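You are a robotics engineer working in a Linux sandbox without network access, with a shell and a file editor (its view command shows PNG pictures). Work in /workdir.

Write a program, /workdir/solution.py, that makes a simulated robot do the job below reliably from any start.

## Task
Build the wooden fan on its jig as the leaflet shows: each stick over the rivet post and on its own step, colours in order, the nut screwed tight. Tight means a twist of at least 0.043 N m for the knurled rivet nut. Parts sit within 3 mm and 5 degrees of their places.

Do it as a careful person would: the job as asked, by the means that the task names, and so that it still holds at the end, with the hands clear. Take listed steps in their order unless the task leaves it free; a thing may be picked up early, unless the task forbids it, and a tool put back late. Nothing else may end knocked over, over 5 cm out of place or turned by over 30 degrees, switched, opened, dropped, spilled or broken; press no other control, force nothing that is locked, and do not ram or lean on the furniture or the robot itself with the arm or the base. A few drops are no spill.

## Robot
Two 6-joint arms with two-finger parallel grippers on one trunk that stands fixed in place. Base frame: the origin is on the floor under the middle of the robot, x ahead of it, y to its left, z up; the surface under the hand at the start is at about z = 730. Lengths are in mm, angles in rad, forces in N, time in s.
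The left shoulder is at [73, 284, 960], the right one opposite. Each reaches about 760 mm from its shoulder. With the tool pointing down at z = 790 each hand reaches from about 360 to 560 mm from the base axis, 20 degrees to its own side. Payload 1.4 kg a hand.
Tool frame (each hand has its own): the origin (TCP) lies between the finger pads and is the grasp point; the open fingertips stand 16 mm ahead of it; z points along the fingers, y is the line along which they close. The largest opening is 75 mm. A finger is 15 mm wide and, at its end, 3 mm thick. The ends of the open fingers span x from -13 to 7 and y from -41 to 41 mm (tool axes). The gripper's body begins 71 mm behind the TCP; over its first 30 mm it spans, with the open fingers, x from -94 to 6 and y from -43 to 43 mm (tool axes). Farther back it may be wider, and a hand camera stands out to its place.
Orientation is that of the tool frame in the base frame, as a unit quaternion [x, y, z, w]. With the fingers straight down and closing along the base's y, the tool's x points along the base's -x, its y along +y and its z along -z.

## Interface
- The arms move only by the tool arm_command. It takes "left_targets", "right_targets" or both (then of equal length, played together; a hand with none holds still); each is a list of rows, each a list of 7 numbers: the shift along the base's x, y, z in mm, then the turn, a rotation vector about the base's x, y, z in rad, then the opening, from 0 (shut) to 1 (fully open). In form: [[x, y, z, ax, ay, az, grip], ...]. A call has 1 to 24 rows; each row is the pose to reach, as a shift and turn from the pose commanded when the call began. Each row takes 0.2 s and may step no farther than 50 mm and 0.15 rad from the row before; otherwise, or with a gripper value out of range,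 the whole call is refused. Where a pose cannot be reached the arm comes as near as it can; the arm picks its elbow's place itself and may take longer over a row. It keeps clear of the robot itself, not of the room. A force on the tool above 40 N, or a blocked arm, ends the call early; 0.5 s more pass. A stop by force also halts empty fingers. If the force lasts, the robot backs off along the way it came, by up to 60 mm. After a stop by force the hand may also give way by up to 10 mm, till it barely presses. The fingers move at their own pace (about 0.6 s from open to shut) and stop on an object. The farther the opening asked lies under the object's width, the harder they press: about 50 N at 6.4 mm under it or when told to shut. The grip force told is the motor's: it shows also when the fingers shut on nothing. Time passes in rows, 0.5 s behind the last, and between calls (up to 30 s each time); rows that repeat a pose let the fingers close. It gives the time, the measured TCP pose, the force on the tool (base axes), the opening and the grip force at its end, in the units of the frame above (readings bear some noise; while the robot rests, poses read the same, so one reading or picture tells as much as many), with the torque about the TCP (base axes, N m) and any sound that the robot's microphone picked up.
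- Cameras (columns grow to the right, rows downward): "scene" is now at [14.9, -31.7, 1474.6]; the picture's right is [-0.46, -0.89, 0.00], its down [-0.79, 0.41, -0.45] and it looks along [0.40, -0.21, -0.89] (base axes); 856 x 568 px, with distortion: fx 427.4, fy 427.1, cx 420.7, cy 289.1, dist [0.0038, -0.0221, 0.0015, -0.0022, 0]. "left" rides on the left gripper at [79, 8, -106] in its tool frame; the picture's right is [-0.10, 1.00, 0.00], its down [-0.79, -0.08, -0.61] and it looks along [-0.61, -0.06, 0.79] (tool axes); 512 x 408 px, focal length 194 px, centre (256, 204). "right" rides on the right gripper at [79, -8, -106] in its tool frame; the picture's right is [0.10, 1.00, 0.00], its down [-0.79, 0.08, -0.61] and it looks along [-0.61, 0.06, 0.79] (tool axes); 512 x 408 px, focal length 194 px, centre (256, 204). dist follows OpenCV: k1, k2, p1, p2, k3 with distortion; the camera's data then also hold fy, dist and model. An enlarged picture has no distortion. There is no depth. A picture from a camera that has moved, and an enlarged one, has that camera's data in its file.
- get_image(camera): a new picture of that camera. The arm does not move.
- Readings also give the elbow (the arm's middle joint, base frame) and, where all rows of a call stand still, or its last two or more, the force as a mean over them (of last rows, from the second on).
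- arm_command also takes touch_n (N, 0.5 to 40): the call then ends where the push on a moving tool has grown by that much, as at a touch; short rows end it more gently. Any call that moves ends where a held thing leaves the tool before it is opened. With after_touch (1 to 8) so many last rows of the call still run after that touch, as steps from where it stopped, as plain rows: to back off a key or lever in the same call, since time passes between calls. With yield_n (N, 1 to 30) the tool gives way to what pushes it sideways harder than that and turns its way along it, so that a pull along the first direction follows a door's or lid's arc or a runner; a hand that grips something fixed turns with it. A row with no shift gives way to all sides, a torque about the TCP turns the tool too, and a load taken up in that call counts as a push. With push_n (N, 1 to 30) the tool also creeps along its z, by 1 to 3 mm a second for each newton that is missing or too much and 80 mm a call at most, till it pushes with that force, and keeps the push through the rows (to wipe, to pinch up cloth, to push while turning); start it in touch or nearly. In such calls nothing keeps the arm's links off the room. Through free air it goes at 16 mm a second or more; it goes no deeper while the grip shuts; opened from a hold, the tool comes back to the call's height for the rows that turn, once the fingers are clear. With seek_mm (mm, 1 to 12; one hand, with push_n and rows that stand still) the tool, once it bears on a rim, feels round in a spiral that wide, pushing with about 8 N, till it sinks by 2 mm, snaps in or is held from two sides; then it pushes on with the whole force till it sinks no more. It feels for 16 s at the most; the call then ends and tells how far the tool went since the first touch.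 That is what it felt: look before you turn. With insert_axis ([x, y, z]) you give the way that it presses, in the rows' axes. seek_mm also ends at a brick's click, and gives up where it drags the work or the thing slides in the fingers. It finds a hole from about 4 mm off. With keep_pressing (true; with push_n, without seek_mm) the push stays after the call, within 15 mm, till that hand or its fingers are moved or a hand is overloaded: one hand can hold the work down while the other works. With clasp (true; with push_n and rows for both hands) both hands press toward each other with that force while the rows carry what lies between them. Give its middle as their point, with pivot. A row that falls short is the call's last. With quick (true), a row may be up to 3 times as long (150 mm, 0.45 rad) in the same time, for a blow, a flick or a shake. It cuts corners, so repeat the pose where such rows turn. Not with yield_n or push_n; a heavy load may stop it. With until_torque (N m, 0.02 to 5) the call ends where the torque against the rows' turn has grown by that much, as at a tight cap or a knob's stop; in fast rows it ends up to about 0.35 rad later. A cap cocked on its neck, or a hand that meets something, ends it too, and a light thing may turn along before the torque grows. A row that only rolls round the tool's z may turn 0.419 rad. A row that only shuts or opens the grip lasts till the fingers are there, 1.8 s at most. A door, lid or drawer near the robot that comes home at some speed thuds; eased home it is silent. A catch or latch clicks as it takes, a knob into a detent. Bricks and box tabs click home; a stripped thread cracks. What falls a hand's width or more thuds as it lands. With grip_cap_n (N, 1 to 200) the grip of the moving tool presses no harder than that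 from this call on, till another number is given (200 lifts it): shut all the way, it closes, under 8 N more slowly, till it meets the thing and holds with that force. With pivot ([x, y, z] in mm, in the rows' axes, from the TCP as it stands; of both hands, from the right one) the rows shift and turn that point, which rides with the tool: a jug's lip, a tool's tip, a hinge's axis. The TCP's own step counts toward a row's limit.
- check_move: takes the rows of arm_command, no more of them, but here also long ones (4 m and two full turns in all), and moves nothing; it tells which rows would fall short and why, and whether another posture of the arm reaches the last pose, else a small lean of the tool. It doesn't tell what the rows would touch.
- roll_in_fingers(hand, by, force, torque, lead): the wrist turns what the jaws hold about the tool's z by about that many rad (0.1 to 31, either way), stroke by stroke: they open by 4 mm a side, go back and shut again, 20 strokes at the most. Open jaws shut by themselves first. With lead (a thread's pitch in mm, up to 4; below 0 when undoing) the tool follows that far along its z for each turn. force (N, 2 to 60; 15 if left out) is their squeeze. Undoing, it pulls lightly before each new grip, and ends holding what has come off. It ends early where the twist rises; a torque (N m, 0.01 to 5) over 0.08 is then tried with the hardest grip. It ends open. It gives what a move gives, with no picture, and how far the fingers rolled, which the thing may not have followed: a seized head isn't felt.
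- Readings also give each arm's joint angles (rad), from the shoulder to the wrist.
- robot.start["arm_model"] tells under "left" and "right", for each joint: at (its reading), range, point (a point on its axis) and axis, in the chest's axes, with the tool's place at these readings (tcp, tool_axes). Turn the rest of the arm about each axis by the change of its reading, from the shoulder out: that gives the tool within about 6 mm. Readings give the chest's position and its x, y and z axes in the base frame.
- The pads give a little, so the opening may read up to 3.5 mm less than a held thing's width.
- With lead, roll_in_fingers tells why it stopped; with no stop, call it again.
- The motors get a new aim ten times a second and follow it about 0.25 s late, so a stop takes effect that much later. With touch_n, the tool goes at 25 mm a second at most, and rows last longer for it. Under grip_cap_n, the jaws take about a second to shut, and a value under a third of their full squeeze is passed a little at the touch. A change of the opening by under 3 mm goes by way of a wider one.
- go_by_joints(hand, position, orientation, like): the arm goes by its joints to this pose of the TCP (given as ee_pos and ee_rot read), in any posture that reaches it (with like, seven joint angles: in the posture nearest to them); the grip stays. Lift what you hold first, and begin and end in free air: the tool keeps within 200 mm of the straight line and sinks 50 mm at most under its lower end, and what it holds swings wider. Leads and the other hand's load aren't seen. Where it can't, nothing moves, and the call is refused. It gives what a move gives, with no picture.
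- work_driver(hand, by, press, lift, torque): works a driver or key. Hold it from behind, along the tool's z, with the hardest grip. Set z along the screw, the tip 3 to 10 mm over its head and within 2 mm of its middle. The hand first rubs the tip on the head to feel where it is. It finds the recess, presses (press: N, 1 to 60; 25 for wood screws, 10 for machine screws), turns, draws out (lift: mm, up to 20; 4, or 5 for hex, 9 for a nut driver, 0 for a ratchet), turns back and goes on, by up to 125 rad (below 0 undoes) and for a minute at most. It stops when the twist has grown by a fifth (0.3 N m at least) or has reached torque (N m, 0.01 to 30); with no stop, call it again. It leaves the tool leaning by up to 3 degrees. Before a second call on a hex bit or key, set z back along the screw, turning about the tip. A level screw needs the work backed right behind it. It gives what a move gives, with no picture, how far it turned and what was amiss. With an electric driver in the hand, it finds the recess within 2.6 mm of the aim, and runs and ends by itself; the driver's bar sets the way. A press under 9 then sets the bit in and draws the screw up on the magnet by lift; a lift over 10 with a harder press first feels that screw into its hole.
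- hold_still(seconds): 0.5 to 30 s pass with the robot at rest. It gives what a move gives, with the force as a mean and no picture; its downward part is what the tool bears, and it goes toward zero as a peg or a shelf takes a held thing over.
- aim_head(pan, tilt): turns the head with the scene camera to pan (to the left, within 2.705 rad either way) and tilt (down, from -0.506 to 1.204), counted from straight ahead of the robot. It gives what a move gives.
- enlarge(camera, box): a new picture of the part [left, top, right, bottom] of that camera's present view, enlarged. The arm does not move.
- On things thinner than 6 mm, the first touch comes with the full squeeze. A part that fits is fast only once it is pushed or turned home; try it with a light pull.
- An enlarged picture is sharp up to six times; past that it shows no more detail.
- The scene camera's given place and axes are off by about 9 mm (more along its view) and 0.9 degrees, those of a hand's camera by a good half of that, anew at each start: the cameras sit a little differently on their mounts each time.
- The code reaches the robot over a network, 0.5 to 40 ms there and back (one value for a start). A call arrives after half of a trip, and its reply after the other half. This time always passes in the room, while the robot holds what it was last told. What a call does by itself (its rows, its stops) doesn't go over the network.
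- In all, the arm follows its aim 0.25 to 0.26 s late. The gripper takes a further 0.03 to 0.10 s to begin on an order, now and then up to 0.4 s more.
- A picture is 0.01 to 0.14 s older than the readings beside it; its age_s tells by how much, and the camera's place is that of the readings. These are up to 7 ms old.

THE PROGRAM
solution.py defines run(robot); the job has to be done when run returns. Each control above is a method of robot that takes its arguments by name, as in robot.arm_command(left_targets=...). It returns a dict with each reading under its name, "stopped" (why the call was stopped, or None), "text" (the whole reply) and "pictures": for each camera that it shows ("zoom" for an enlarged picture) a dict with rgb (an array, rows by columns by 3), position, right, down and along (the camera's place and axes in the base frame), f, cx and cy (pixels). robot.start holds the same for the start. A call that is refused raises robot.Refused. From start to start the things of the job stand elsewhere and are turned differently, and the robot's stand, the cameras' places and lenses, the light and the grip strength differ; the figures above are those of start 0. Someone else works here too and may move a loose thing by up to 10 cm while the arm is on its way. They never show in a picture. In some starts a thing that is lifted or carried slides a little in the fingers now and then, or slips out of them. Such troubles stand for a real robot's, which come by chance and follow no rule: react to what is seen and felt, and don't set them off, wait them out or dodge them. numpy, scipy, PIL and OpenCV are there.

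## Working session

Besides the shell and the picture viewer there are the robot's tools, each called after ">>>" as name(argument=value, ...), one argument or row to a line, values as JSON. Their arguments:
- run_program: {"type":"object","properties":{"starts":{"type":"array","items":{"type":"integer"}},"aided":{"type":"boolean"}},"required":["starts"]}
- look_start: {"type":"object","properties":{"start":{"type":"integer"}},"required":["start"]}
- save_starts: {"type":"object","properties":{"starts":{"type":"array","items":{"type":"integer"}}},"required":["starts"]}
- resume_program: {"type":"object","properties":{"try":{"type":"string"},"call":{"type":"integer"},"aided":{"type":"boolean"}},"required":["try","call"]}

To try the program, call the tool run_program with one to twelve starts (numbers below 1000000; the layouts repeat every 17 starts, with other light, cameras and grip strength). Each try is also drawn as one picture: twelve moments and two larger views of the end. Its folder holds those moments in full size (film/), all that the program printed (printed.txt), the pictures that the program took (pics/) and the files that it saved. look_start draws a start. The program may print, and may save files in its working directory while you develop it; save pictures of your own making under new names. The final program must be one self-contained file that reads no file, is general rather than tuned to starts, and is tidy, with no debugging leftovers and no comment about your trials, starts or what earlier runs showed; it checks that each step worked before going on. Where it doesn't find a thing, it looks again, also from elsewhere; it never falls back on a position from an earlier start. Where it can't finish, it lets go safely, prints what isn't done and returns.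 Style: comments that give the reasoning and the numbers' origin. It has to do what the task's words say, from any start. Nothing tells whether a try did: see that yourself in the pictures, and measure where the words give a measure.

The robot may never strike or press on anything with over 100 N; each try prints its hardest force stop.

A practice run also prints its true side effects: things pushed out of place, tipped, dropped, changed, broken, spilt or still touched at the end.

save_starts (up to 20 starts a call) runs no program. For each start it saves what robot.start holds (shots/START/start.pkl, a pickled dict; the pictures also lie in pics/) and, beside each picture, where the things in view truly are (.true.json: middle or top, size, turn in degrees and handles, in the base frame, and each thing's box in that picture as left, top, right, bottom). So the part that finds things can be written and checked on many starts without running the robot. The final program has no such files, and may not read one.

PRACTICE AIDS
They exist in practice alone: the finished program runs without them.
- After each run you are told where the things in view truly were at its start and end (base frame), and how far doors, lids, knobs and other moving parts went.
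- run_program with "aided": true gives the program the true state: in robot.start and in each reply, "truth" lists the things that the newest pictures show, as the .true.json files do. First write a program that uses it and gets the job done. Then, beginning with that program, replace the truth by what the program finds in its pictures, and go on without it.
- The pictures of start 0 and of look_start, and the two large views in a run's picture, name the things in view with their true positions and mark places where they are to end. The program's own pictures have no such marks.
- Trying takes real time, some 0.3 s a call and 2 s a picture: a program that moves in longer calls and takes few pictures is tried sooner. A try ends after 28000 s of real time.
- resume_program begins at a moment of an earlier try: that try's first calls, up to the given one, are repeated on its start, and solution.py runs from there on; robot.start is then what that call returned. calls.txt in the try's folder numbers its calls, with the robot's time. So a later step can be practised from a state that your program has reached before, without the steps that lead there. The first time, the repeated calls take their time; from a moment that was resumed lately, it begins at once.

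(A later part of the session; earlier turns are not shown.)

```bash
cd /workdir && cat src/30_arm.py src/35_kinds.py src/40_world.py src/60_hands.py
```

```text
# ------------------------------------------------------------------------------------------
# An arm. Its links are those of robot.start["arm_model"].
# ------------------------------------------------------------------------------------------

SHOULDER_OUT, UPPER_ARM, FOREARM, WRIST_LINK = 20.0, 264.0, 252.2, 74.0
DOWN = pose(rotation=np.diag([-1.0, 1.0, -1.0]))
WRIST = np.array([-44.0, 0.0, -166.35])  # where the last two axes cross, in tool axes
# Swing, shoulder, elbow (0 is straight), wrist pitch, wrist roll, spin: offset and axis of each.
CHAIN = [(0 * Z, Z), (SHOULDER_OUT * X, Y), (UPPER_ARM * Z, Y), (FOREARM * Z, Y),
         (-WRIST_LINK * Z, X), (0 * Z, Z)]
LOWEST = np.array([-2.5, -1.5, 0.12, -4.4, -1.5, -2.04])
HIGHEST = np.array([2.5, 2.0, 2.8, -1.38, 1.5, 2.04])
FRICTION = np.array([6.5, 19.0, 12.0, 8.0, 11.0, 10.0]) * 1e-3  # how far a moving joint trails
OPENING = 75.0


def hand(place, yaw=0.0, pitch=0.0, roll=0.0):
    """A tool pose, fingers down. Yaw is where the camera faces; pitch leans the fingers that way."""
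    return pose(place, turn(yaw * Z) @ turn(-pitch * Y) @ turn(roll * X)) @ DOWN


class Arm:
    """Moves by true poses: the joints' offsets and what they leave over are learnt from pictures."""

    def __init__(self, robot, side):
        self.robot, self.side = robot, side
        self.sign = 1 if side == "left" else -1
        self.base = np.array([60.0, 300.0 * self.sign, 960.0])
        self.offsets, self.leftover = np.zeros(6), np.zeros(6)
        self.trail = {way: way * FRICTION for way in (-1, 1)}
        self.opening, self.held = OPENING, None
        self.read(robot.start)
        self.sent, self.seen_at = self.forward(self.joints), self.joints
        data = robot.start["pictures"][side]
        axes = Rotation.from_matrix(np.array([data["right"], data["down"], data["along"]]).T)
        self.mount = inverse(self.sent) @ pose(data["position"], axes.as_matrix())
        self.lens = Picture(data)

    def links(self, joints):
        frames = [pose(self.base)]
        for (offset, axis), angle in zip(CHAIN, joints):
            frames.append(frames[-1] @ pose(offset, turn(angle * axis)))
        return frames[1:]

    def forward(self, joints):
        return self.links(joints)[-1] @ DOWN @ pose(-WRIST)

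    def solve(self, tool):
        """The joint angles for a tool pose; the elbow comes out straight if it is too far."""
        wrist = apply(tool, WRIST) - self.base
        swing = np.arctan2(wrist[1], wrist[0])
        axes = turn(-swing * Z) @ (tool @ DOWN)[:3, :3]
        tilt = np.arctan2(axes[0, 2], axes[2, 2])
        out = length(wrist[:2]) - SHOULDER_OUT + WRIST_LINK * np.sin(tilt)
        up = wrist[2] + WRIST_LINK * np.cos(tilt)
        cosine = (out ** 2 + up ** 2 - UPPER_ARM ** 2 - FOREARM ** 2) / (2 * UPPER_ARM * FOREARM)
        elbow = np.arccos(np.clip(cosine, -1, 1))
        shoulder = np.arctan2(out, up) - np.arctan2(FOREARM * np.sin(elbow),
                                                    UPPER_ARM + FOREARM * np.cos(elbow))
        return np.array([swing, shoulder, elbow, tilt - shoulder - elbow,
                         -np.arcsin(axes[1, 2]), np.arctan2(axes[1, 0], axes[1, 1])])

    def joints_for(self, tool):
        """What the joints read when the tool truly has this pose."""
        return self.solve(stepped(tool @ pose(WRIST), -self.leftover) @ pose(-WRIST)) - self.offsets

    @property
    def place(self):
        """The true pose of the tool."""
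        wrist = self.forward(self.joints + self.offsets) @ pose(WRIST)
        return stepped(wrist, self.leftover) @ pose(-WRIST)

    def leverage(self, point):
        """The step that a point riding on the tool takes for a change of offsets and leftover."""
        frames = self.links(self.joints + self.offsets)
        hinges = [(frame[:3, :3] @ axis, frame[:3, 3]) for frame, (_, axis) in zip(frames, CHAIN)]
        hinges += [(axis, frames[-1][:3, 3]) for axis in (X, Y, Z)]
        turns = np.array([np.r_[np.cross(axis, point - at), axis] for axis, at in hinges]).T
        return np.c_[turns[:, :6], np.eye(6, 3), turns[:, 6:]]

    def read(self, reply):
        rotation = Rotation.from_quat(reply[self.side + "_ee_rot"]).as_matrix()
        self.joints = self.solve(pose(reply[self.side + "_ee_pos"], rotation))
        self.width = reply[self.side + "_grip_width"]

    def play(self, path, **options):
        """Runs through a list of joint angles, with more rows between those that lie far apart."""
        poses, last = [], self.solve(self.sent)
        for joints in np.clip(path, LOWEST, HIGHEST):
            gap = step_between(self.forward(last), self.forward(joints))
            rows = int(max(length(gap[:3]) / 40, length(gap[3:]) / 0.125)) + 1
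            poses += [self.forward(last + (joints - last) * k / rows) for k in range(1, rows + 1)]
            last = joints
        for first in range(0, len(poses), 24):
            part = poses[first:first + 24]
            rows = [[*step_between(self.sent, row).tolist(), self.opening / OPENING] for row in part]
            reply = self.robot.arm_command(**{self.side + "_targets": rows}, **options)
            self.read(reply)
            self.sent = part[-1]
            if reply["stopped"]:
                self.sent = self.forward(self.joints)
                raise Trouble(f"the {self.side} arm was stopped: {reply['stopped']}")

    def lead(self, ways):
        """How far the command has to lead joints that move these ways."""
        return np.where(ways > 0, self.trail[1], self.trail[-1])

    def line(self, start, end, stride):
        step = step_between(start, end)
        rows = int(length(step[:3]) / stride) + 1
        return np.array([self.joints_for(stepped(start, step * k / rows)) for k in range(rows + 1)])

    def move(self, tool, stride=15.0):
        """Goes straight to a pose near by, to within a few millimetres."""
        path = self.line(self.place, tool, stride)
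        sure = np.clip(np.abs(path[-1] - path[0]) / FRICTION, 0, 1)
        self.play(path[1:] + sure * self.lead(path[-1] - path[0]))

    def travel(self, tool, height):
        """Goes up to a height, across, and down to a pose."""
        start = self.place
        over = [raised(end, max(0.0, height - end[2, 3])) for end in (start, tool)]
        first, last = map(self.joints_for, over)
        gap = step_between(*over)
        rows = int(max(length(gap[:3]) / 35, np.abs(last - first).max() / 0.11,
                       length(gap[3:]) / 0.11)) + 1
        path = list(self.line(start, over[0], 20)[1:])
        for share in np.arange(1, rows + 1) / rows:
            between = self.forward(first + share * (last - first))
            between[2, 3] = (1 - share) * self.forward(first)[2, 3] + share * self.forward(last)[2, 3]
            path.append(self.solve(between))
        path += list(self.line(over[1], tool, 20)[1:])
        self.play(path + [path[-1] + self.lead(last - first)])

    def settle(self, tool, rise=20.0):
        """Comes down on a pose to within a millimetre.

        Friction and play leave a joint anywhere within a band. So each joint is first drawn
        back, and then all move steadily one way, led by just what they trail.
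        """
        path = self.line(raised(tool, rise), tool, 2.5)
        self.ways = np.where(path[-1] < path[0], -1, 1)
        self.ways[[0, 4, 5]] = 1  # these hardly turn on the way down
        lead, back = self.lead(self.ways), path[0] - 2.5 * self.ways * FRICTION
        lift = self.line(self.place, raised(self.place, max(0.0, rise + tool[2, 3] - self.place[2, 3])), 15)
        self.play([*lift[1:], back, back, *(path + lead), path[-1] + lead])
        for joint, way in enumerate(self.ways):
            self.trail[way][joint] += 0.25 * np.clip(path[-1] - self.joints, -0.008, 0.008)[joint]

    def sink(self, tool, stride=2.5):
        """Goes on down from where settle has left the joints."""
        path = self.line(self.place, tool, stride)
        self.play(np.vstack([path[1:], path[-1]]) + self.lead(self.ways))

    def set_fingers(self, opening, **options):
        self.opening = float(opening)
        self.play([self.solve(self.sent)] * 2, **options)

    def photograph(self, points, margin=6.0):
        """An enlarged picture that holds these points with a margin in mm, as far as it can."""
        whole = View(self.lens, self.place @ self.mount)
        pixels, rim = whole.project(points), margin * whole.scale(points)[:, None]
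        size = np.array(whole.free.shape[::-1])
        low = np.clip((pixels - rim).min(axis=0), 0, size)
        high = np.clip((pixels + rim).max(axis=0), 0, size)
        half = size / 2 * max(((high - low) / size).max(), 1 / 6)  # sharp up to six times
        middle = np.clip((low + high) / 2, half, size - half)
        box = [int(round(edge)) for edge in (*(middle - half), *(middle + half))]
        return Picture(self.robot.enlarge(camera=self.side, box=box)["pictures"]["zoom"])


# ------------------------------------------------------------------------------------------
# The kinds of parts, and how each is held.
# ------------------------------------------------------------------------------------------

class Kind:
    """at and middle: where along x and z the pads bear. ends: how low the fingertips go.

    folds: in how many turns about z the part fits its place. bottom: the z of its underside.
    """

    def __init__(self, shape, bottom, width=0.0, at=0.0, middle=0.0, ends=0.0, folds=1):
        self.shape, self.bottom, self.width, self.folds = shape, bottom, width, folds
        self.at, self.middle, self.ends = at, middle, ends
        self.corners = np.vstack(shape.bulk)

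    def grip(self, yaw=0.0, pitch=0.0, roll=0.0, ends=None):
        """The tool's pose in the part's axes."""
        ends = self.ends if ends is None else ends
        end_width, slope = TIP_FRONT - TIP_BACK, np.tan(max(pitch, 1e-3))
        # A leaning finger meets the part only near the front corner of its end.
        depth = self.middle - ends
        behind = (min(depth / slope, end_width) - depth * slope) / 2
        corner = [-behind, 0, ends + end_width * np.sin(max(-pitch, 0))]
        return (level(self.at * X, yaw) @ pose(self.middle * Z, turn(roll * X)) @ pose(-self.middle * Z)
                @ hand(corner, 0, pitch) @ pose([-TIP_FRONT, 0, -TIP]))


def stick_kind(thickness):
    # Held at its narrow waist, the fingers stay clear of the rack's rail and near the hole.
    return Kind(stick_shape(thickness), -thickness, 11.0, 35.0, -thickness / 2, -thickness - 2.5)


JIG_KIND = Kind(jig_shape(), TABLE - PLATE)
STICK_KIND, GUARD_KIND = stick_kind(2.2), stick_kind(3.6)
POST_KIND = Kind(POST, 0.0, 5.8, 0.0, POST_HEIGHT - 10, POST_HEIGHT - 17, folds=4)
WASHER_KIND = Kind(WASHER, -WASHER_HEIGHT, 16.0, 0.0, -2.2, -WASHER_HEIGHT - 1, folds=12)
NUT_KIND = Kind(NUT, -NUT_HEIGHT, 18.0, 0.0, -6.0, 3 - NUT_HEIGHT, folds=12)


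# ------------------------------------------------------------------------------------------
# What is known of the arms' errors and of the things' poses: one Kalman filter over them all.
# ------------------------------------------------------------------------------------------

OFFSET_DOUBT = np.diag((np.array([1.0, 1.0, 1.5, 3.0, 3.0, 4.0]) * DEGREE) ** 2)
LEFTOVER_DOUBT = doubt(2.0, 2.0, 0.6, 0.6)  # sag and play, which change with the posture
GOOD = 0.6  # the share of edge points on real edges that counts as seeing a thing


class Thing:
    """pose is in the axes of what carries the thing (an arm or the jig), else in the base frame."""

    def __init__(self, name, kind):
        self.name, self.kind, self.shape = name, kind, kind.shape
        self.pose, self.carrier = None, None

    @property
    def place(self):
        return self.carrier.place @ self.pose if self.carrier else self.pose

    @property
    def bulk(self):
        return [apply(self.place, body) for body in self.shape.bulk]


class World:
    def __init__(self, arms):
        self.arms, self.things = arms, []
        self.doubt = np.diag(np.r_[np.diag(OFFSET_DOUBT), np.diag(LEFTOVER_DOUBT)].tolist() * len(arms))

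    def slot(self, owner):
        """Where an arm's offsets and leftover, or a thing's pose, stand in the state."""
        if owner in self.arms:
            return 12 * self.arms.index(owner) + np.arange(12)
        return 12 * len(self.arms) + 6 * self.things.index(owner) + np.arange(6)

    def put(self, thing, place, spread):
        """Sets a thing's pose anew, forgetting what was known of it."""
        if thing not in self.things:
            self.things.append(thing)
            self.doubt = np.pad(self.doubt, (0, 6))
        thing.pose, thing.carrier, slot = place, None, self.slot(thing)
        self.doubt[slot], self.doubt[:, slot] = 0, 0
        self.doubt[np.ix_(slot, slot)] = spread

    def loosen(self, thing, spread):
        self.doubt[np.ix_(self.slot(thing), self.slot(thing))] += spread

    def fade(self, arm):
        """The leftover holds for one posture: the farther the arm has gone, the less of it stays."""
        moved = length(arm.joints - arm.seen_at)
        keep = 0.9 * np.exp(-moved) if moved > 0.002 else 1.0
        slot = self.slot(arm)[6:]
        self.doubt[slot] *= keep
        self.doubt[:, slot] *= keep
        self.doubt[np.ix_(slot, slot)] += (1 - keep ** 2) * LEFTOVER_DOUBT
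        arm.leftover, arm.seen_at = keep * arm.leftover, arm.joints

    def effect(self, arm, thing):
        """How errors of the state displace a thing as this arm's camera sees it."""
        effect = np.zeros((6, len(self.doubt)))
        effect[:, self.slot(thing)] = np.eye(6)
        effect[:, self.slot(arm)] = -arm.leverage(thing.pose[:3, 3])
        return effect

    def expect(self, arm, thing):
        self.fade(arm)
        effect = self.effect(arm, thing)
        return effect @ self.doubt @ effect.T

    def learn(self, arm, thing, fit):
        prior = self.expect(arm, thing)
        gain = self.doubt @ self.effect(arm, thing).T @ np.linalg.inv(prior)
        seen = inverse(arm.place) @ fit.pose
        change = gain @ fit.step
        self.doubt -= gain @ (prior - fit.doubt) @ gain.T
        self.doubt = (self.doubt + self.doubt.T) / 2
        for each in self.arms:
            each.offsets = each.offsets + change[self.slot(each)[:6]]
            each.leftover = each.leftover + change[self.slot(each)[6:]]
        for each in self.things:
            if not each.carrier:
                each.pose = stepped(each.pose, change[self.slot(each)])
        # The update is linear; the leftover takes up the rest, so that the hand lies
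        # toward the thing exactly as it was seen.
        arm.leftover += step_between(arm.place @ pose(WRIST), thing.pose @ inverse(seen) @ pose(WRIST))


# ------------------------------------------------------------------------------------------
# Looking, picking up and putting in place.
# ------------------------------------------------------------------------------------------

SOCKET_DEPTH = 7.0
CRUISE = 835.0  # the TCP's height on its way: the fingertips pass 30 mm over the standing post


class Bench:
    def __init__(self, robot):
        self.robot = robot
        self.arms = [Arm(robot, "left"), Arm(robot, "right")]
        self.world = World(self.arms)
        self.jig, self.post = Thing("jig", JIG_KIND), Thing("post", POST_KIND)

    def views(self, arm, pictures, hidden_by=()):
        bodies = [apply(arm.place, body) for body in gripper_bulk(arm.width)]
        bodies += [body for thing in hidden_by if thing for body in thing.bulk]
        return [View(picture, arm.place @ arm.mount, bodies) for picture in pictures]

    def fitted(self):
        return [thing for thing in self.world.things if thing.carrier is self.jig]

    def calibrate(self, arm):
        """Finds where the camera sits on the hand from where it sees the fingertips."""
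        tips = fingertips(arm.width, arm.mount[:3, 3])
        picture = arm.photograph(apply(arm.place, tips.lines[0][:, :3]), 14)
        fit = best_fit([View(picture, arm.mount)], tips, pose(), doubt(5, 5, 0.3, 0.5), 14)
        if fit.quality > 0.75:
            arm.mount = inverse(fit.pose) @ arm.mount
        return fit.quality > 0.75

    def locate(self, arm, thing, pictures, radius=5.0, yaws=(0.0,)):
        """Measures a loose thing near where it is thought to be; tells whether it was there."""
        self.world.loosen(thing, doubt(radius / 4, 0.01, 0.01, 0.2 + np.ptp(yaws) / DEGREE / 4))
        prior = self.world.expect(arm, thing)
        others = [arm.held] + (self.fitted() if thing is self.jig else [])
        radius += 2 * np.sqrt(max(prior[0, 0], prior[1, 1]))
        fit = best_fit(self.views(arm, pictures, others), thing.shape, thing.pose, prior, radius, yaws)
        if fit.quality >= GOOD:
            self.world.learn(arm, thing, fit)
        return fit.quality >= GOOD

    def measure(self, arm, thing, pictures, prior, radius=3.0, hidden_by=()):
        """Measures a thing on its carrier; the doubt is in the thing's own axes."""
        axes = np.kron(np.eye(2), thing.place[:3, :3])
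        fit = best_fit(self.views(arm, pictures, hidden_by), thing.shape, thing.place,
                       axes @ prior @ axes.T, radius)
        if fit.quality >= GOOD:
            thing.pose = inverse(thing.carrier.place) @ fit.pose
        return fit.quality >= GOOD

    def close_up(self, arm, thing, margin):
        corners = thing.kind.corners
        if thing.carrier is arm:
            corners = corners[corners[:, 0] < 40]
        return arm.photograph(apply(thing.place, corners), margin)

    def overview(self, arm):
        return arm.photograph(self.jig.bulk[0], 10)

    def pick(self, arm, thing, grip):
        kind = thing.kind
        arm.opening = kind.width + 19
        arm.travel(raised(thing.pose @ grip, 45), CRUISE)
        yaws = np.arange(-4, 5, 2) * DEGREE if kind.folds < 12 else (0.0,)
        if not self.locate(arm, thing, [self.close_up(arm, thing, 18)], 8, yaws):
            raise Trouble(f"the {thing.name} is not where it was")
        for _ in range(4):
            arm.settle(thing.pose @ grip)
            if not self.locate(arm, thing, [self.close_up(arm, thing, 8)], 3):
                raise Trouble(f"the {thing.name} is not where it was")
            miss = step_between(thing.pose @ grip, arm.place)
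            if length(miss[:2]) < 1.5 and abs(miss[2]) < 0.8:
                break
        held = inverse(arm.place) @ thing.pose
        arm.set_fingers(0)
        if not kind.width - 4.5 < arm.width < kind.width + 2:
            raise Trouble(f"the fingers closed to {arm.width:.1f} mm on the {thing.name}")
        held[1, 3] = 0
        thing.pose, thing.carrier, arm.held = held, arm, thing
        arm.move(raised(arm.place, 25))

    def aim(self, arm, goal):
        """The tool pose that brings the held thing to a pose on the jig."""
        return self.jig.pose @ goal @ inverse(arm.held.pose)

    def survey_hub(self, arm, first=False):
        thing = arm.held
        whole, close = self.overview(arm), self.close_up(arm, thing, 14 if first else 6)
        if not self.locate(arm, self.jig, [whole], 8 if first else 3):
            raise Trouble("the jig is not where it was")
        prior = doubt(1.0, 0.5, 0.5, 2) if first else doubt(0.3, 0.1, 0.1, 0.5)
        if not self.measure(arm, thing, [close], prior):
            raise Trouble(f"the {thing.name} is not seen in the fingers")
        return close

    def line_up(self, arm, goal, tolerance):
        for _ in range(6):
            arm.settle(self.aim(arm, goal))
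            self.survey_hub(arm)
            miss = step_between(self.jig.pose @ goal, arm.held.place)
            if length(miss[:2]) < tolerance and abs(miss[2]) < 1.2 and abs(miss[5]) < 0.8 * DEGREE:
                return

    def let_go(self, arm, goal):
        thing = arm.held
        arm.set_fingers(thing.kind.width + 8)
        thing.pose, thing.carrier, arm.held = goal, self.jig, None
        arm.move(raised(arm.place, 55), 8)
```

```bash
cd /workdir && cat dev/build.sh dev/wrap.py dev/x0.py dev/x1.py dev/x2.py dev/v.py dev/cal.py; ls runs runs/010_start0 | head -60
```

```text
#!/bin/bash
# build.sh [dev files...]: no args = clean build
cd /workdir; cat src/*.py > solution.py; for f in "$@"; do cat dev/$f.py >> solution.py; done; python3 -m py_compile solution.py


# ================= development wrapper (not part of the final program) =================
import pickle, time, os, json, traceback
np.set_printoptions(precision=2, suppress=True, linewidth=200)
_LOG = open('log.txt', 'w'); _FITS = []; _PECKS = []; _STATE = dict(t=0.0, calls=0, pic=0)
def log(*a):
    print(f"[{_STATE['t']:6.1f} c{_STATE['calls']}]", *a, file=_LOG, flush=True)
def dg(s): return np.r_[s[:3], s[3:] / DEGREE]
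class _Robot:
    def __init__(s, r): s._r = r; s.start = r.start; s.Refused = r.Refused
    def __getattr__(s, n):
        if n.startswith('__'): raise AttributeError(n)
        def f(**kw):
            r = getattr(s._r, n)(**kw); _STATE['calls'] += 1; _STATE['t'] = r.get('time_s', _STATE['t']); _STATE['last'] = r if 'right_wrist_force' in r else _STATE.get('last')
            if n not in ('arm_command', 'enlarge', 'get_image') or r.get('stopped') or 'reach' in r['text'] or 'sound' in r['text'] or 'heard' in r['text'] or 'short' in r['text']:
                log('CALL', n, {k: v for k, v in kw.items() if 'targets' not in k}, ' | '.join(l for l in r['text'].split('\n') if not l.startswith(('left_', 'right_', 'chest', 'time_s', 'head'))))
            return r
        return f
def overlay(view, shape, place, label=''):
    im = (np.clip((view.picture.rgb[:, :, ::-1] / 255) ** .75 * 1.1, 0, 1) * 255).astype(np.uint8).copy()
    px = view.draw(shape, place)[1]; ok = view.free[view.cell(px)] > 0
    for u in px[ok]: cv2.circle(im, (int(round(u[0])), int(round(u[1]))), 0 if view.picture.focal < 300 else 1, (255, 0, 255), -1)
    cv2.putText(im, label, (4, 400), 0, .5, (0, 0, 255), 1, cv2.LINE_AA); return im
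_best_fit = best_fit
def best_fit(views, shape, place, prior, radius, yaws=(0.0,), *a, **kw):
    t = time.process_time(); fit = _best_fit(views, shape, place, prior, radius, yaws, *a, **kw); n = len(_FITS)
    name = {id(k.shape): s for s, k in globals().items() if isinstance(k, Kind)}.get(id(shape), 'other').replace('_KIND', '')
    log(f'  fit{n} {name} q={fit.quality:.2f} n={fit.count} r={radius:.0f}', dg(fit.step), f'{time.process_time() - t:.2f}s')
    _FITS.append(dict(name=name, shape=None if name != 'other' else shape.lines, place=place, prior=prior, radius=radius, yaws=yaws, step=fit.step, q=fit.quality,
                      views=[(v.picture.number, v.camera, np.packbits(v.free)) for v in views]))
    return fit
_pic_init = Picture.__init__
def _pi(s, data):
    _pic_init(s, data); s.number = _STATE['calls']
Picture.__init__ = _pi
def _traced(cls, name, after=None):
    f = getattr(cls, name)
    def g(s, *a, **kw):
        if not after: log(name, *[getattr(x, 'name', getattr(x, 'side', '')) for x in a])
        r = f(s, *a, **kw)
        if after: after(s, a, r)
        return r
    setattr(cls, name, g)
_traced(Arm, 'settle', lambda s, a, r: log('  settle miss(read)', dg(step_between(a[0], s.place)), 'dq', (s.joints - s.joints_for(a[0])) * 1e3, s.ways) or _PECKS.append((s.side, s.joints, s.solve(s.sent), s.joints_for(a[0]), s.ways, s.joints_for(raised(a[0], 20)))))
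_traced(Arm, 'sink', lambda s, a, r: log('  sink miss(read)', dg(step_between(a[0], s.place)), 'F', _STATE['last'][s.side + '_wrist_force']))
_traced(Arm, 'set_fingers', lambda s, a, r: log('  fingers', a[0], '->', s.width, _STATE['last'][s.side + '_gripper_force']))
_traced(World, 'learn', lambda s, a, r: log('    learn', a[1].name, a[1].pose[:3, 3], round(yaw_of(a[1].pose) / DEGREE, 1), 'off', a[0].offsets / DEGREE, 'left', dg(a[0].leftover)))
_trouble = Trouble.__init__
Trouble.__init__ = lambda s, *a: (log('TROUBLE', *a), _trouble(s, *a))[1]
for _n in ('pick', 'let_go'):
    if hasattr(Bench, _n): _traced(Bench, _n)
def checkpoint(job, tag):
    import copy
    state = dict(arms=[{k: v for k, v in a.__dict__.items() if k not in ('robot', 'lens', 'held')} | dict(held=a.held and job.world.things.index(a.held)) for a in job.arms], doubt=job.world.doubt,
                 things=[(t.name, [s for s, k in globals().items() if k is t.kind][0], t.pose, getattr(t.carrier, 'side', t.carrier and 'jig')) for t in job.world.things])
    pickle.dump(state, open(f"ck_{_STATE['calls']}.pkl", 'wb')); log('CHECKPOINT', tag)
def restore(job, path):
    state = pickle.load(open(path, 'rb')); job.world.doubt = state['doubt']; job.world.things = []
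    for name, kind, p, c in state['things']:
        t = {'jig': job.jig, 'post': job.post}.get(name) or Thing(name, globals()[kind]); t.pose = p
        t.carrier = {'left': job.arms[0], 'right': job.arms[1], 'jig': job.jig, None: None}[c]; job.world.things.append(t)
    for a, d in zip(job.arms, state['arms']):
        a.__dict__.update(d); a.held = None if d['held'] is None else job.world.things[d['held']]
_run = globals().get('run')
def run(robot):
    try: (globals().get('main') or _run)(_Robot(robot))
    except Exception: log(traceback.format_exc()); print(traceback.format_exc()[-150:])
    finally: pickle.dump(_FITS, open('fits.pkl', 'wb')); pickle.dump(_PECKS, open('pecks.pkl', 'wb'))

def seed(job):
    """truth from the saved starts, for experiments"""
    s = [globals().get('LAYOUT', 0)]
    th = pickle.load(open('/workdir/my/layouts.pkl', 'rb'))[s[0]]; things = []
    for name, place in th:
        t = {'jig': job.jig, 'post': job.post}.get(name) or Thing(name, dict(washer=WASHER_KIND, nut=NUT_KIND, guard=GUARD_KIND).get(name, STICK_KIND))
        job.world.put(t, place, doubt(3, .3, .1, 1.5)); things.append(t)
    return things
def thread(job, A, goal, hover=2.0, drop=1.0):
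    t = A.held; tipz = POST_HEIGHT - SOCKET_DEPTH
    up = goal.copy(); up[2, 3] = tipz + hover - t.kind.bottom
    A.travel(job.aim(A, raised(up @ pose(22 * X), 12)), CRUISE)
    job.survey_hub(A, True)
    job.measure(A, job.post, [job.close_up(A, job.post, 6)], doubt(.5, .3, 1, 1), hidden_by=[t]); log('post', dg(step_between(pose(), job.post.pose)))
    up[:2, 3] = apply(job.post.pose, POST_HEIGHT * Z)[:2]
    log('in hand', dg(step_between(t.pose, inverse(t.grip))))
    job.line_up(A, up, .7); log('hover miss', dg(step_between(job.jig.pose @ up, t.place)))
    low = raised(up, -14); A.sink(job.aim(A, low), 1.5); job.survey_hub(A); log('threaded', dg(step_between(job.jig.pose @ low, t.place)))
    low = raised(goal, drop); A.sink(job.aim(A, low)); job.survey_hub(A); log('down', dg(step_between(job.jig.pose @ low, t.place)))
    job.let_go(A, goal)
    job.locate(A, job.jig, [job.overview(A)]); job.measure(A, t, [job.close_up(A, t, 8)], doubt(1, 1, 1, 1), hidden_by=[job.post]); log('RESULT', dg(step_between(goal, t.pose)))

def prologue(robot):
    job = Bench(robot); things = seed(job); L, A = job.arms
    L.travel(hand([250, 330, 960]), 950)
    A.travel(hand([340, -225, 930]), 930); log('cal', job.calibrate(A))
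    for p, yaw in (([340, -225, 930], 0), ([350, -150, 880], -.5), ([370, -290, 860], .6)):
        A.travel(hand(p, yaw), 850); job.locate(A, job.jig, [job.overview(A)], 10, np.arange(-6, 7, 2) * DEGREE)
    return job, things, A
def resync(A, tool):
    q = A.joints_for(tool); T = A.forward(q)
    A.read(A.robot.go_by_joints(hand=A.side, position=T[:3, 3].tolist(), orientation=Rotation.from_matrix(T[:3, :3]).as_quat().tolist())); A.sent = T

def seed(job):
    """truth from the saved starts, for experiments"""
    s = [n for n in range(17) if abs(np.array(pickle.load(open(f'/workdir/shots/{n}/start.pkl', 'rb'))['left_ee_pos']) - job.robot.start['left_ee_pos']).max() < 4]
    th = pickle.load(open('/workdir/my/layouts.pkl', 'rb'))[s[0]]; things = []
    for name, place in th:
        t = {'jig': job.jig, 'post': job.post}.get(name) or Thing(name, dict(washer=WASHER_KIND, nut=NUT_KIND, guard=GUARD_KIND).get(name, STICK_KIND))
        job.world.put(t, place, doubt(3, .3, .1, 1.5)); things.append(t)
    return things
def thread(job, A, goal, hover=2.0, drop=1.0):
    t = A.held; tipz = POST_HEIGHT - SOCKET_DEPTH
    up = goal.copy(); up[2, 3] = tipz + hover - t.kind.bottom
    A.travel(job.aim(A, raised(up @ pose(22 * X), 12)), CRUISE)
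    job.survey_hub(A, True)
    job.measure(A, job.post, [job.close_up(A, job.post, 6)], doubt(.5, .3, 1, 1), hidden_by=[t]); log('post', dg(step_between(pose(), job.post.pose)))
    up[:2, 3] = apply(job.post.pose, POST_HEIGHT * Z)[:2]
    log('in hand', dg(step_between(t.pose, inverse(t.grip))))
    job.line_up(A, up, .7); log('hover miss', dg(step_between(job.jig.pose @ up, t.place)))
    low = raised(up, -14); A.sink(job.aim(A, low), 1.5); job.survey_hub(A); log('threaded', dg(step_between(job.jig.pose @ low, t.place)))
    low = raised(goal, drop); A.sink(job.aim(A, low)); job.survey_hub(A); log('down', dg(step_between(job.jig.pose @ low, t.place)))
    job.let_go(A, goal)
    job.locate(A, job.jig, [job.overview(A)]); job.measure(A, t, [job.close_up(A, t, 8)], doubt(1, 1, 1, 1), hidden_by=[job.post]); log('RESULT', dg(step_between(goal, t.pose)))
def main(robot):
    job = Bench(robot); things = seed(job); L, A = job.arms
    L.travel(hand([250, 330, 960]), 950)
    A.travel(hand([340, -225, 930]), 930); log('cal', job.calibrate(A))
    for p, yaw in (([340, -225, 930], 0), ([350, -150, 880], -.5), ([370, -290, 860], .6)):
        A.travel(hand(p, yaw), 850); job.locate(A, job.jig, [job.overview(A)], 10, np.arange(-6, 7, 2) * DEGREE)
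    def go(t, grip):
        t.grip = grip; job.pick(A, t, grip)
    checkpoint(job, 'seen')
    go(job.post, POST_KIND.grip(30 * DEGREE))
    goal = pose(-SOCKET_DEPTH * Z)
    A.travel(job.aim(A, raised(goal, 30)), CRUISE + 20); job.survey_hub(A, True); log('in hand', dg(step_between(job.post.pose, inverse(job.post.grip))))
    job.line_up(A, raised(goal, SOCKET_DEPTH + 2), .5); log('hover miss', dg(step_between(job.jig.pose @ raised(goal, 9), job.post.place)))
    A.sink(job.aim(A, raised(goal, -3)), 1.2); job.locate(A, job.jig, [job.overview(A)]); job.close_up(A, job.post, 6); log('down', dg(step_between(job.jig.pose @ goal, job.post.place)))
    job.let_go(A, goal); job.locate(A, job.jig, [job.overview(A)])
    job.measure(A, job.post, [job.close_up(A, job.post, 6)], doubt(.5, 3, 1, 1)); log('post', dg(step_between(pose(), job.post.pose)))
    checkpoint(job, 'post')
    w = min((t for t in things if t.name == 'washer'), key=lambda t: t.pose[1, 3]); go(w, WASHER_KIND.grip(45 * DEGREE))
    thread(job, A, level(WASHER_HEIGHT * Z, -45 * DEGREE)); checkpoint(job, 'washer')
    for k, c in enumerate(('guard', 'red', 'orange', 'yellow')):
        t = min((t for t in things if t.name == c), key=lambda t: t.pose[1, 3]); go(t, t.kind.grip())
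        thread(job, A, level((STEP_HEIGHTS[k] - t.kind.bottom) * Z, STEP_ANGLES[k]), drop=3); checkpoint(job, c)
def main(robot):
    job, things, A = prologue(robot); P = job.post; rng = np.random.default_rng()
    P.grip = POST_KIND.grip(30 * DEGREE); job.pick(A, P, P.grip)
    goal = pose(-SOCKET_DEPTH * Z)
    def state(tag):
        job.locate(A, job.jig, [job.overview(A)]); job.measure(A, P, [job.close_up(A, P, 6)], doubt(.5, 1, 1, .5))
        log('STATE', tag, dg(step_between(job.jig.pose @ goal, P.place)), 'hand', dg(step_between(P.pose, inverse(P.grip))), 'jig', job.jig.pose[:2, 3], _STATE['last']['right_wrist_force'])
    A.travel(job.aim(A, raised(goal, 30)), CRUISE + 20); job.survey_hub(A, True)
    for method in 'ABABABAB':
        off = np.r_[rng.uniform(-1, 1, 2), 0]
        A.settle(job.aim(A, raised(goal, SOCKET_DEPTH + 3))); job.survey_hub(A)
        if method == 'A':
            A.settle(job.aim(A, pose(off + Z))); state('hover')
            r = robot.arm_command(right_targets=[[0] * 7] * 3, push_n=8, seek_mm=4); log(r['text'][-300:].replace('\n', '|')); A.read(r); state('A')
            A.read(robot.arm_command(right_targets=[[0, 0, z, 0, 0, 0, 0] for z in (6, 12, 20, 30)])); resync(A, raised(A.place, 5))
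        else:
            c = np.array([-1., 1, 0]); corner = 7.85 * c
            def at(tilt, inward, z): return job.aim(A, pose(off + corner - inward * c + z * Z, turn(tilt * DEGREE * np.cross(Z, unit(c)))) @ pose(-corner))
            A.move(at(12, 2, 15)); A.settle(at(12, 2, 2)); job.survey_hub(A)
            A.settle(at(12, 2, -1)); state('tilted')
            path = [A.joints_for(p) for p in [at(12, 2, -1), at(12, 0, -1.5), at(12, -2, -2), at(12, -3, -2.5)] + [at(t, -3, -3 - (12 - t) / 4) for t in range(11, -1, -1)] + [at(0, -2, -7), at(0, 0, -9)]]
            ways, rows = A.ways, []
            for a, b in zip(path, path[1:]):
                ways = np.where(np.abs(b - a) > .001, np.sign(b - a), ways); rows.append(b + A.lead(ways))
            A.play(rows); state('B'); A.move(raised(A.place, 25), 5)
        job.survey_hub(A, True)
"""viewer: v.py RUN cols scale items...   items: c43 (picture of call 43), c40-50, f12 (fit overlay), f12-15"""
import sys, glob, json, pickle, re, os
sys.path.insert(0, '/workdir/dev')
from mont import mont
exec(''.join(open(f).read() for f in sorted(glob.glob('/workdir/src/*.py'))))
np.set_printoptions(precision=2, suppress=True, linewidth=200)
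src = open('/workdir/dev/wrap.py').read(); exec(src[src.index('def overlay'):src.index('_best_fit =')]); exec(src[src.index('def dg'):src.index('class _Robot')])
class Run:
    def __init__(s, name):
        s.dir = glob.glob(f'/workdir/runs/{name}')[0]
        s.fits = pickle.load(open(s.dir + '/fits.pkl', 'rb')) if os.path.exists(s.dir + '/fits.pkl') else []
        fs = sorted(glob.glob(s.dir + '/pics/*zoom.png'), key=lambda f: int(f.split('/')[-1].split('_')[0]))
        calls = [int(l.split()[0].rstrip(':.')) for l in open(s.dir + '/calls.txt') if 'enlarge' in l]
        s.files = dict(zip(calls[::-1], fs[::-1]))
    def picture(s, call):
        f = s.files[call]; d = json.load(open(f[:-4] + '.json')); d['rgb'] = cv2.imread(f)[:, :, ::-1].copy(); return Picture(d)
    def fit(s, n):
        d = s.fits[n]; vs = []
        for num, cam, free in d['views']:
            v = View(s.picture(num), cam); v.free = np.unpackbits(free).reshape(v.free.shape); vs.append(v)
        return vs, (Shape(d['shape']) if d['name'] == 'other' else globals()[d['name'] + '_KIND'].shape), d
if __name__ == '__main__':
    ims, lab = [], []; r = Run(sys.argv[1])
    for a in sys.argv[4:]:
        if a[0] not in 'cf': r = Run(a); continue
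        lo, hi = int(a[1:].split('-')[0]), int(a[1:].split('-')[-1])
        for n in range(lo, hi + 1):
            if a[0] == 'c':
                if n in r.files: ims.append((np.clip((cv2.imread(r.files[n]) / 255) ** .75 * 1.1, 0, 1) * 255).astype(np.uint8)); lab.append(f'c{n}')
            else:
                vs, sh, d = r.fit(n); ims.append(overlay(vs[0], sh, stepped(d['place'], d['step']), f"{d['name']} q={d['q']:.2f}")); lab.append(f"f{n} c{d['views'][0][0]}")
    mont(ims, '/workdir/my/m.png', int(sys.argv[2]), float(sys.argv[3]), lab)
import sys; sys.path.insert(0,'/workdir/dev')
from v import *
def bundle(items, model, p, prior, names, rounds=(1.5,1,.7,.5,.5), posep=None):
    """items: [views, place, prior]; model(p)->Shape"""
    p=np.array(p,float); p0=p.copy(); n=len(p); steps=[np.zeros(6) for _ in items]
    for reach in rounds:
        S=model(p); Sd=[model(p+1e-3*e) for e in np.eye(n)]; A=np.diag(1/np.array(prior)**2); b=-A@(p-p0); keep=[]; res=[]
        for (vs,place,pr),st in zip(items,steps):
            T=stepped(place,st); Js=[]; R=[]
            for v in vs:
                eye=apply(inverse(T),v.eye); pts,px,nn=v.draw(S,T); seen=v.free[v.cell(px)]>0; r=match_edges(v,S,T,reach)
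                E0=S.edges(eye); D=[]
                for s in Sd:
                    E=s.edges(eye)
                    if len(E)!=len(E0) or np.abs(E-E0)[:,:3].max()>.05: D.append(np.zeros(seen.sum())); continue
                    D.append((((E-E0)[seen,:3]/1e-3)@T[:3,:3].T*r[:,3:6]).sum(1))
                Js.append(np.array(D).T); R.append(r)
            r=np.vstack(R); Jp=np.vstack(Js); noise=np.maximum(.05+.3*r[:,2],reach/4); w=r[:,1]/noise**2/(1+(r[:,0]/noise)**2)*.2
            Jx=r[:,3:]; K=np.linalg.inv(pr); Hxx=Jx.T*w@Jx+K; Hxp=Jx.T*w@Jp; gx=Jx.T*w@r[:,0]-K@st
            A+=Jp.T*w@Jp-Hxp.T@np.linalg.solve(Hxx,Hxp); b+=Jp.T*w@r[:,0]-Hxp.T@np.linalg.solve(Hxx,gx); keep.append((Hxx,Hxp,gx)); res.append(r[:,0])
        d=np.linalg.solve(A,b); p+=d
        steps=[st+np.linalg.solve(H,g-X_@d) for st,(H,X_,g) in zip(steps,keep)]
    print('median',np.median(abs(np.concatenate(res))).round(3),{k:(round(float(a),2),round(float(s),2)) for k,a,s in zip(names.split(),p,np.sqrt(np.diag(np.linalg.inv(A))))})
    return p,steps
def gather(runs,name,every=1,ok=lambda d:True):
    out=[]
    for rn in runs:
        r=Run(rn)
        for i in [i for i,d in enumerate(r.fits) if d['name']==name and d['q']>.7 and ok(d)][::every]:
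            vs,sh,d=r.fit(i); out.append([vs,stepped(d['place'],d['step']),d['prior']])
    return out
if __name__=='__main__':
    def jig(p):
        x0,x1,hw,s,r0,r1,w,h,pitch,sx=p
        L=[along(rectangle(x0,x1,hw,0),5.03),along(rectangle(sx-s,sx+s,s,0),1.51)]
        for k,H in enumerate(STEP_HEIGHTS): L.append(along(apply(level(yaw=(5.5-k)*pitch*DEGREE),rectangle(r0,r1,w,H+h)),4.6))
        return Shape(L)
    it=gather(['010_start0'],'JIG',1)+gather(['012_start0'],'JIG',4); print(len(it))
    for i in it: i[2]=doubt(5,5,2,2)
    bundle(it,jig,[-27,183,165,8.3,127.5,146.5,9.5,0,12.5,0],[2,2,.001,1,1,1,1,1,.3,.001],'x0 x1 hw sock r0 r1 w h pitch sx')
runs:
002_start0
003_start0
004_start0
004_start17
005_start0
005_start17
005_start34
005_start51
006_start0
006_start17
007_start0
007_start17
008_start0
009_start0
010_start0
011_start0
011_start17
012_start0

runs/010_start0:
calls.txt
ck_122.pkl
ck_155.pkl
ck_190.pkl
ck_231.pkl
ck_49.pkl
ck_82.pkl
ck_9.pkl
film
film.png
fits.pkl
log.txt
pics
printed.txt
solution.py
```

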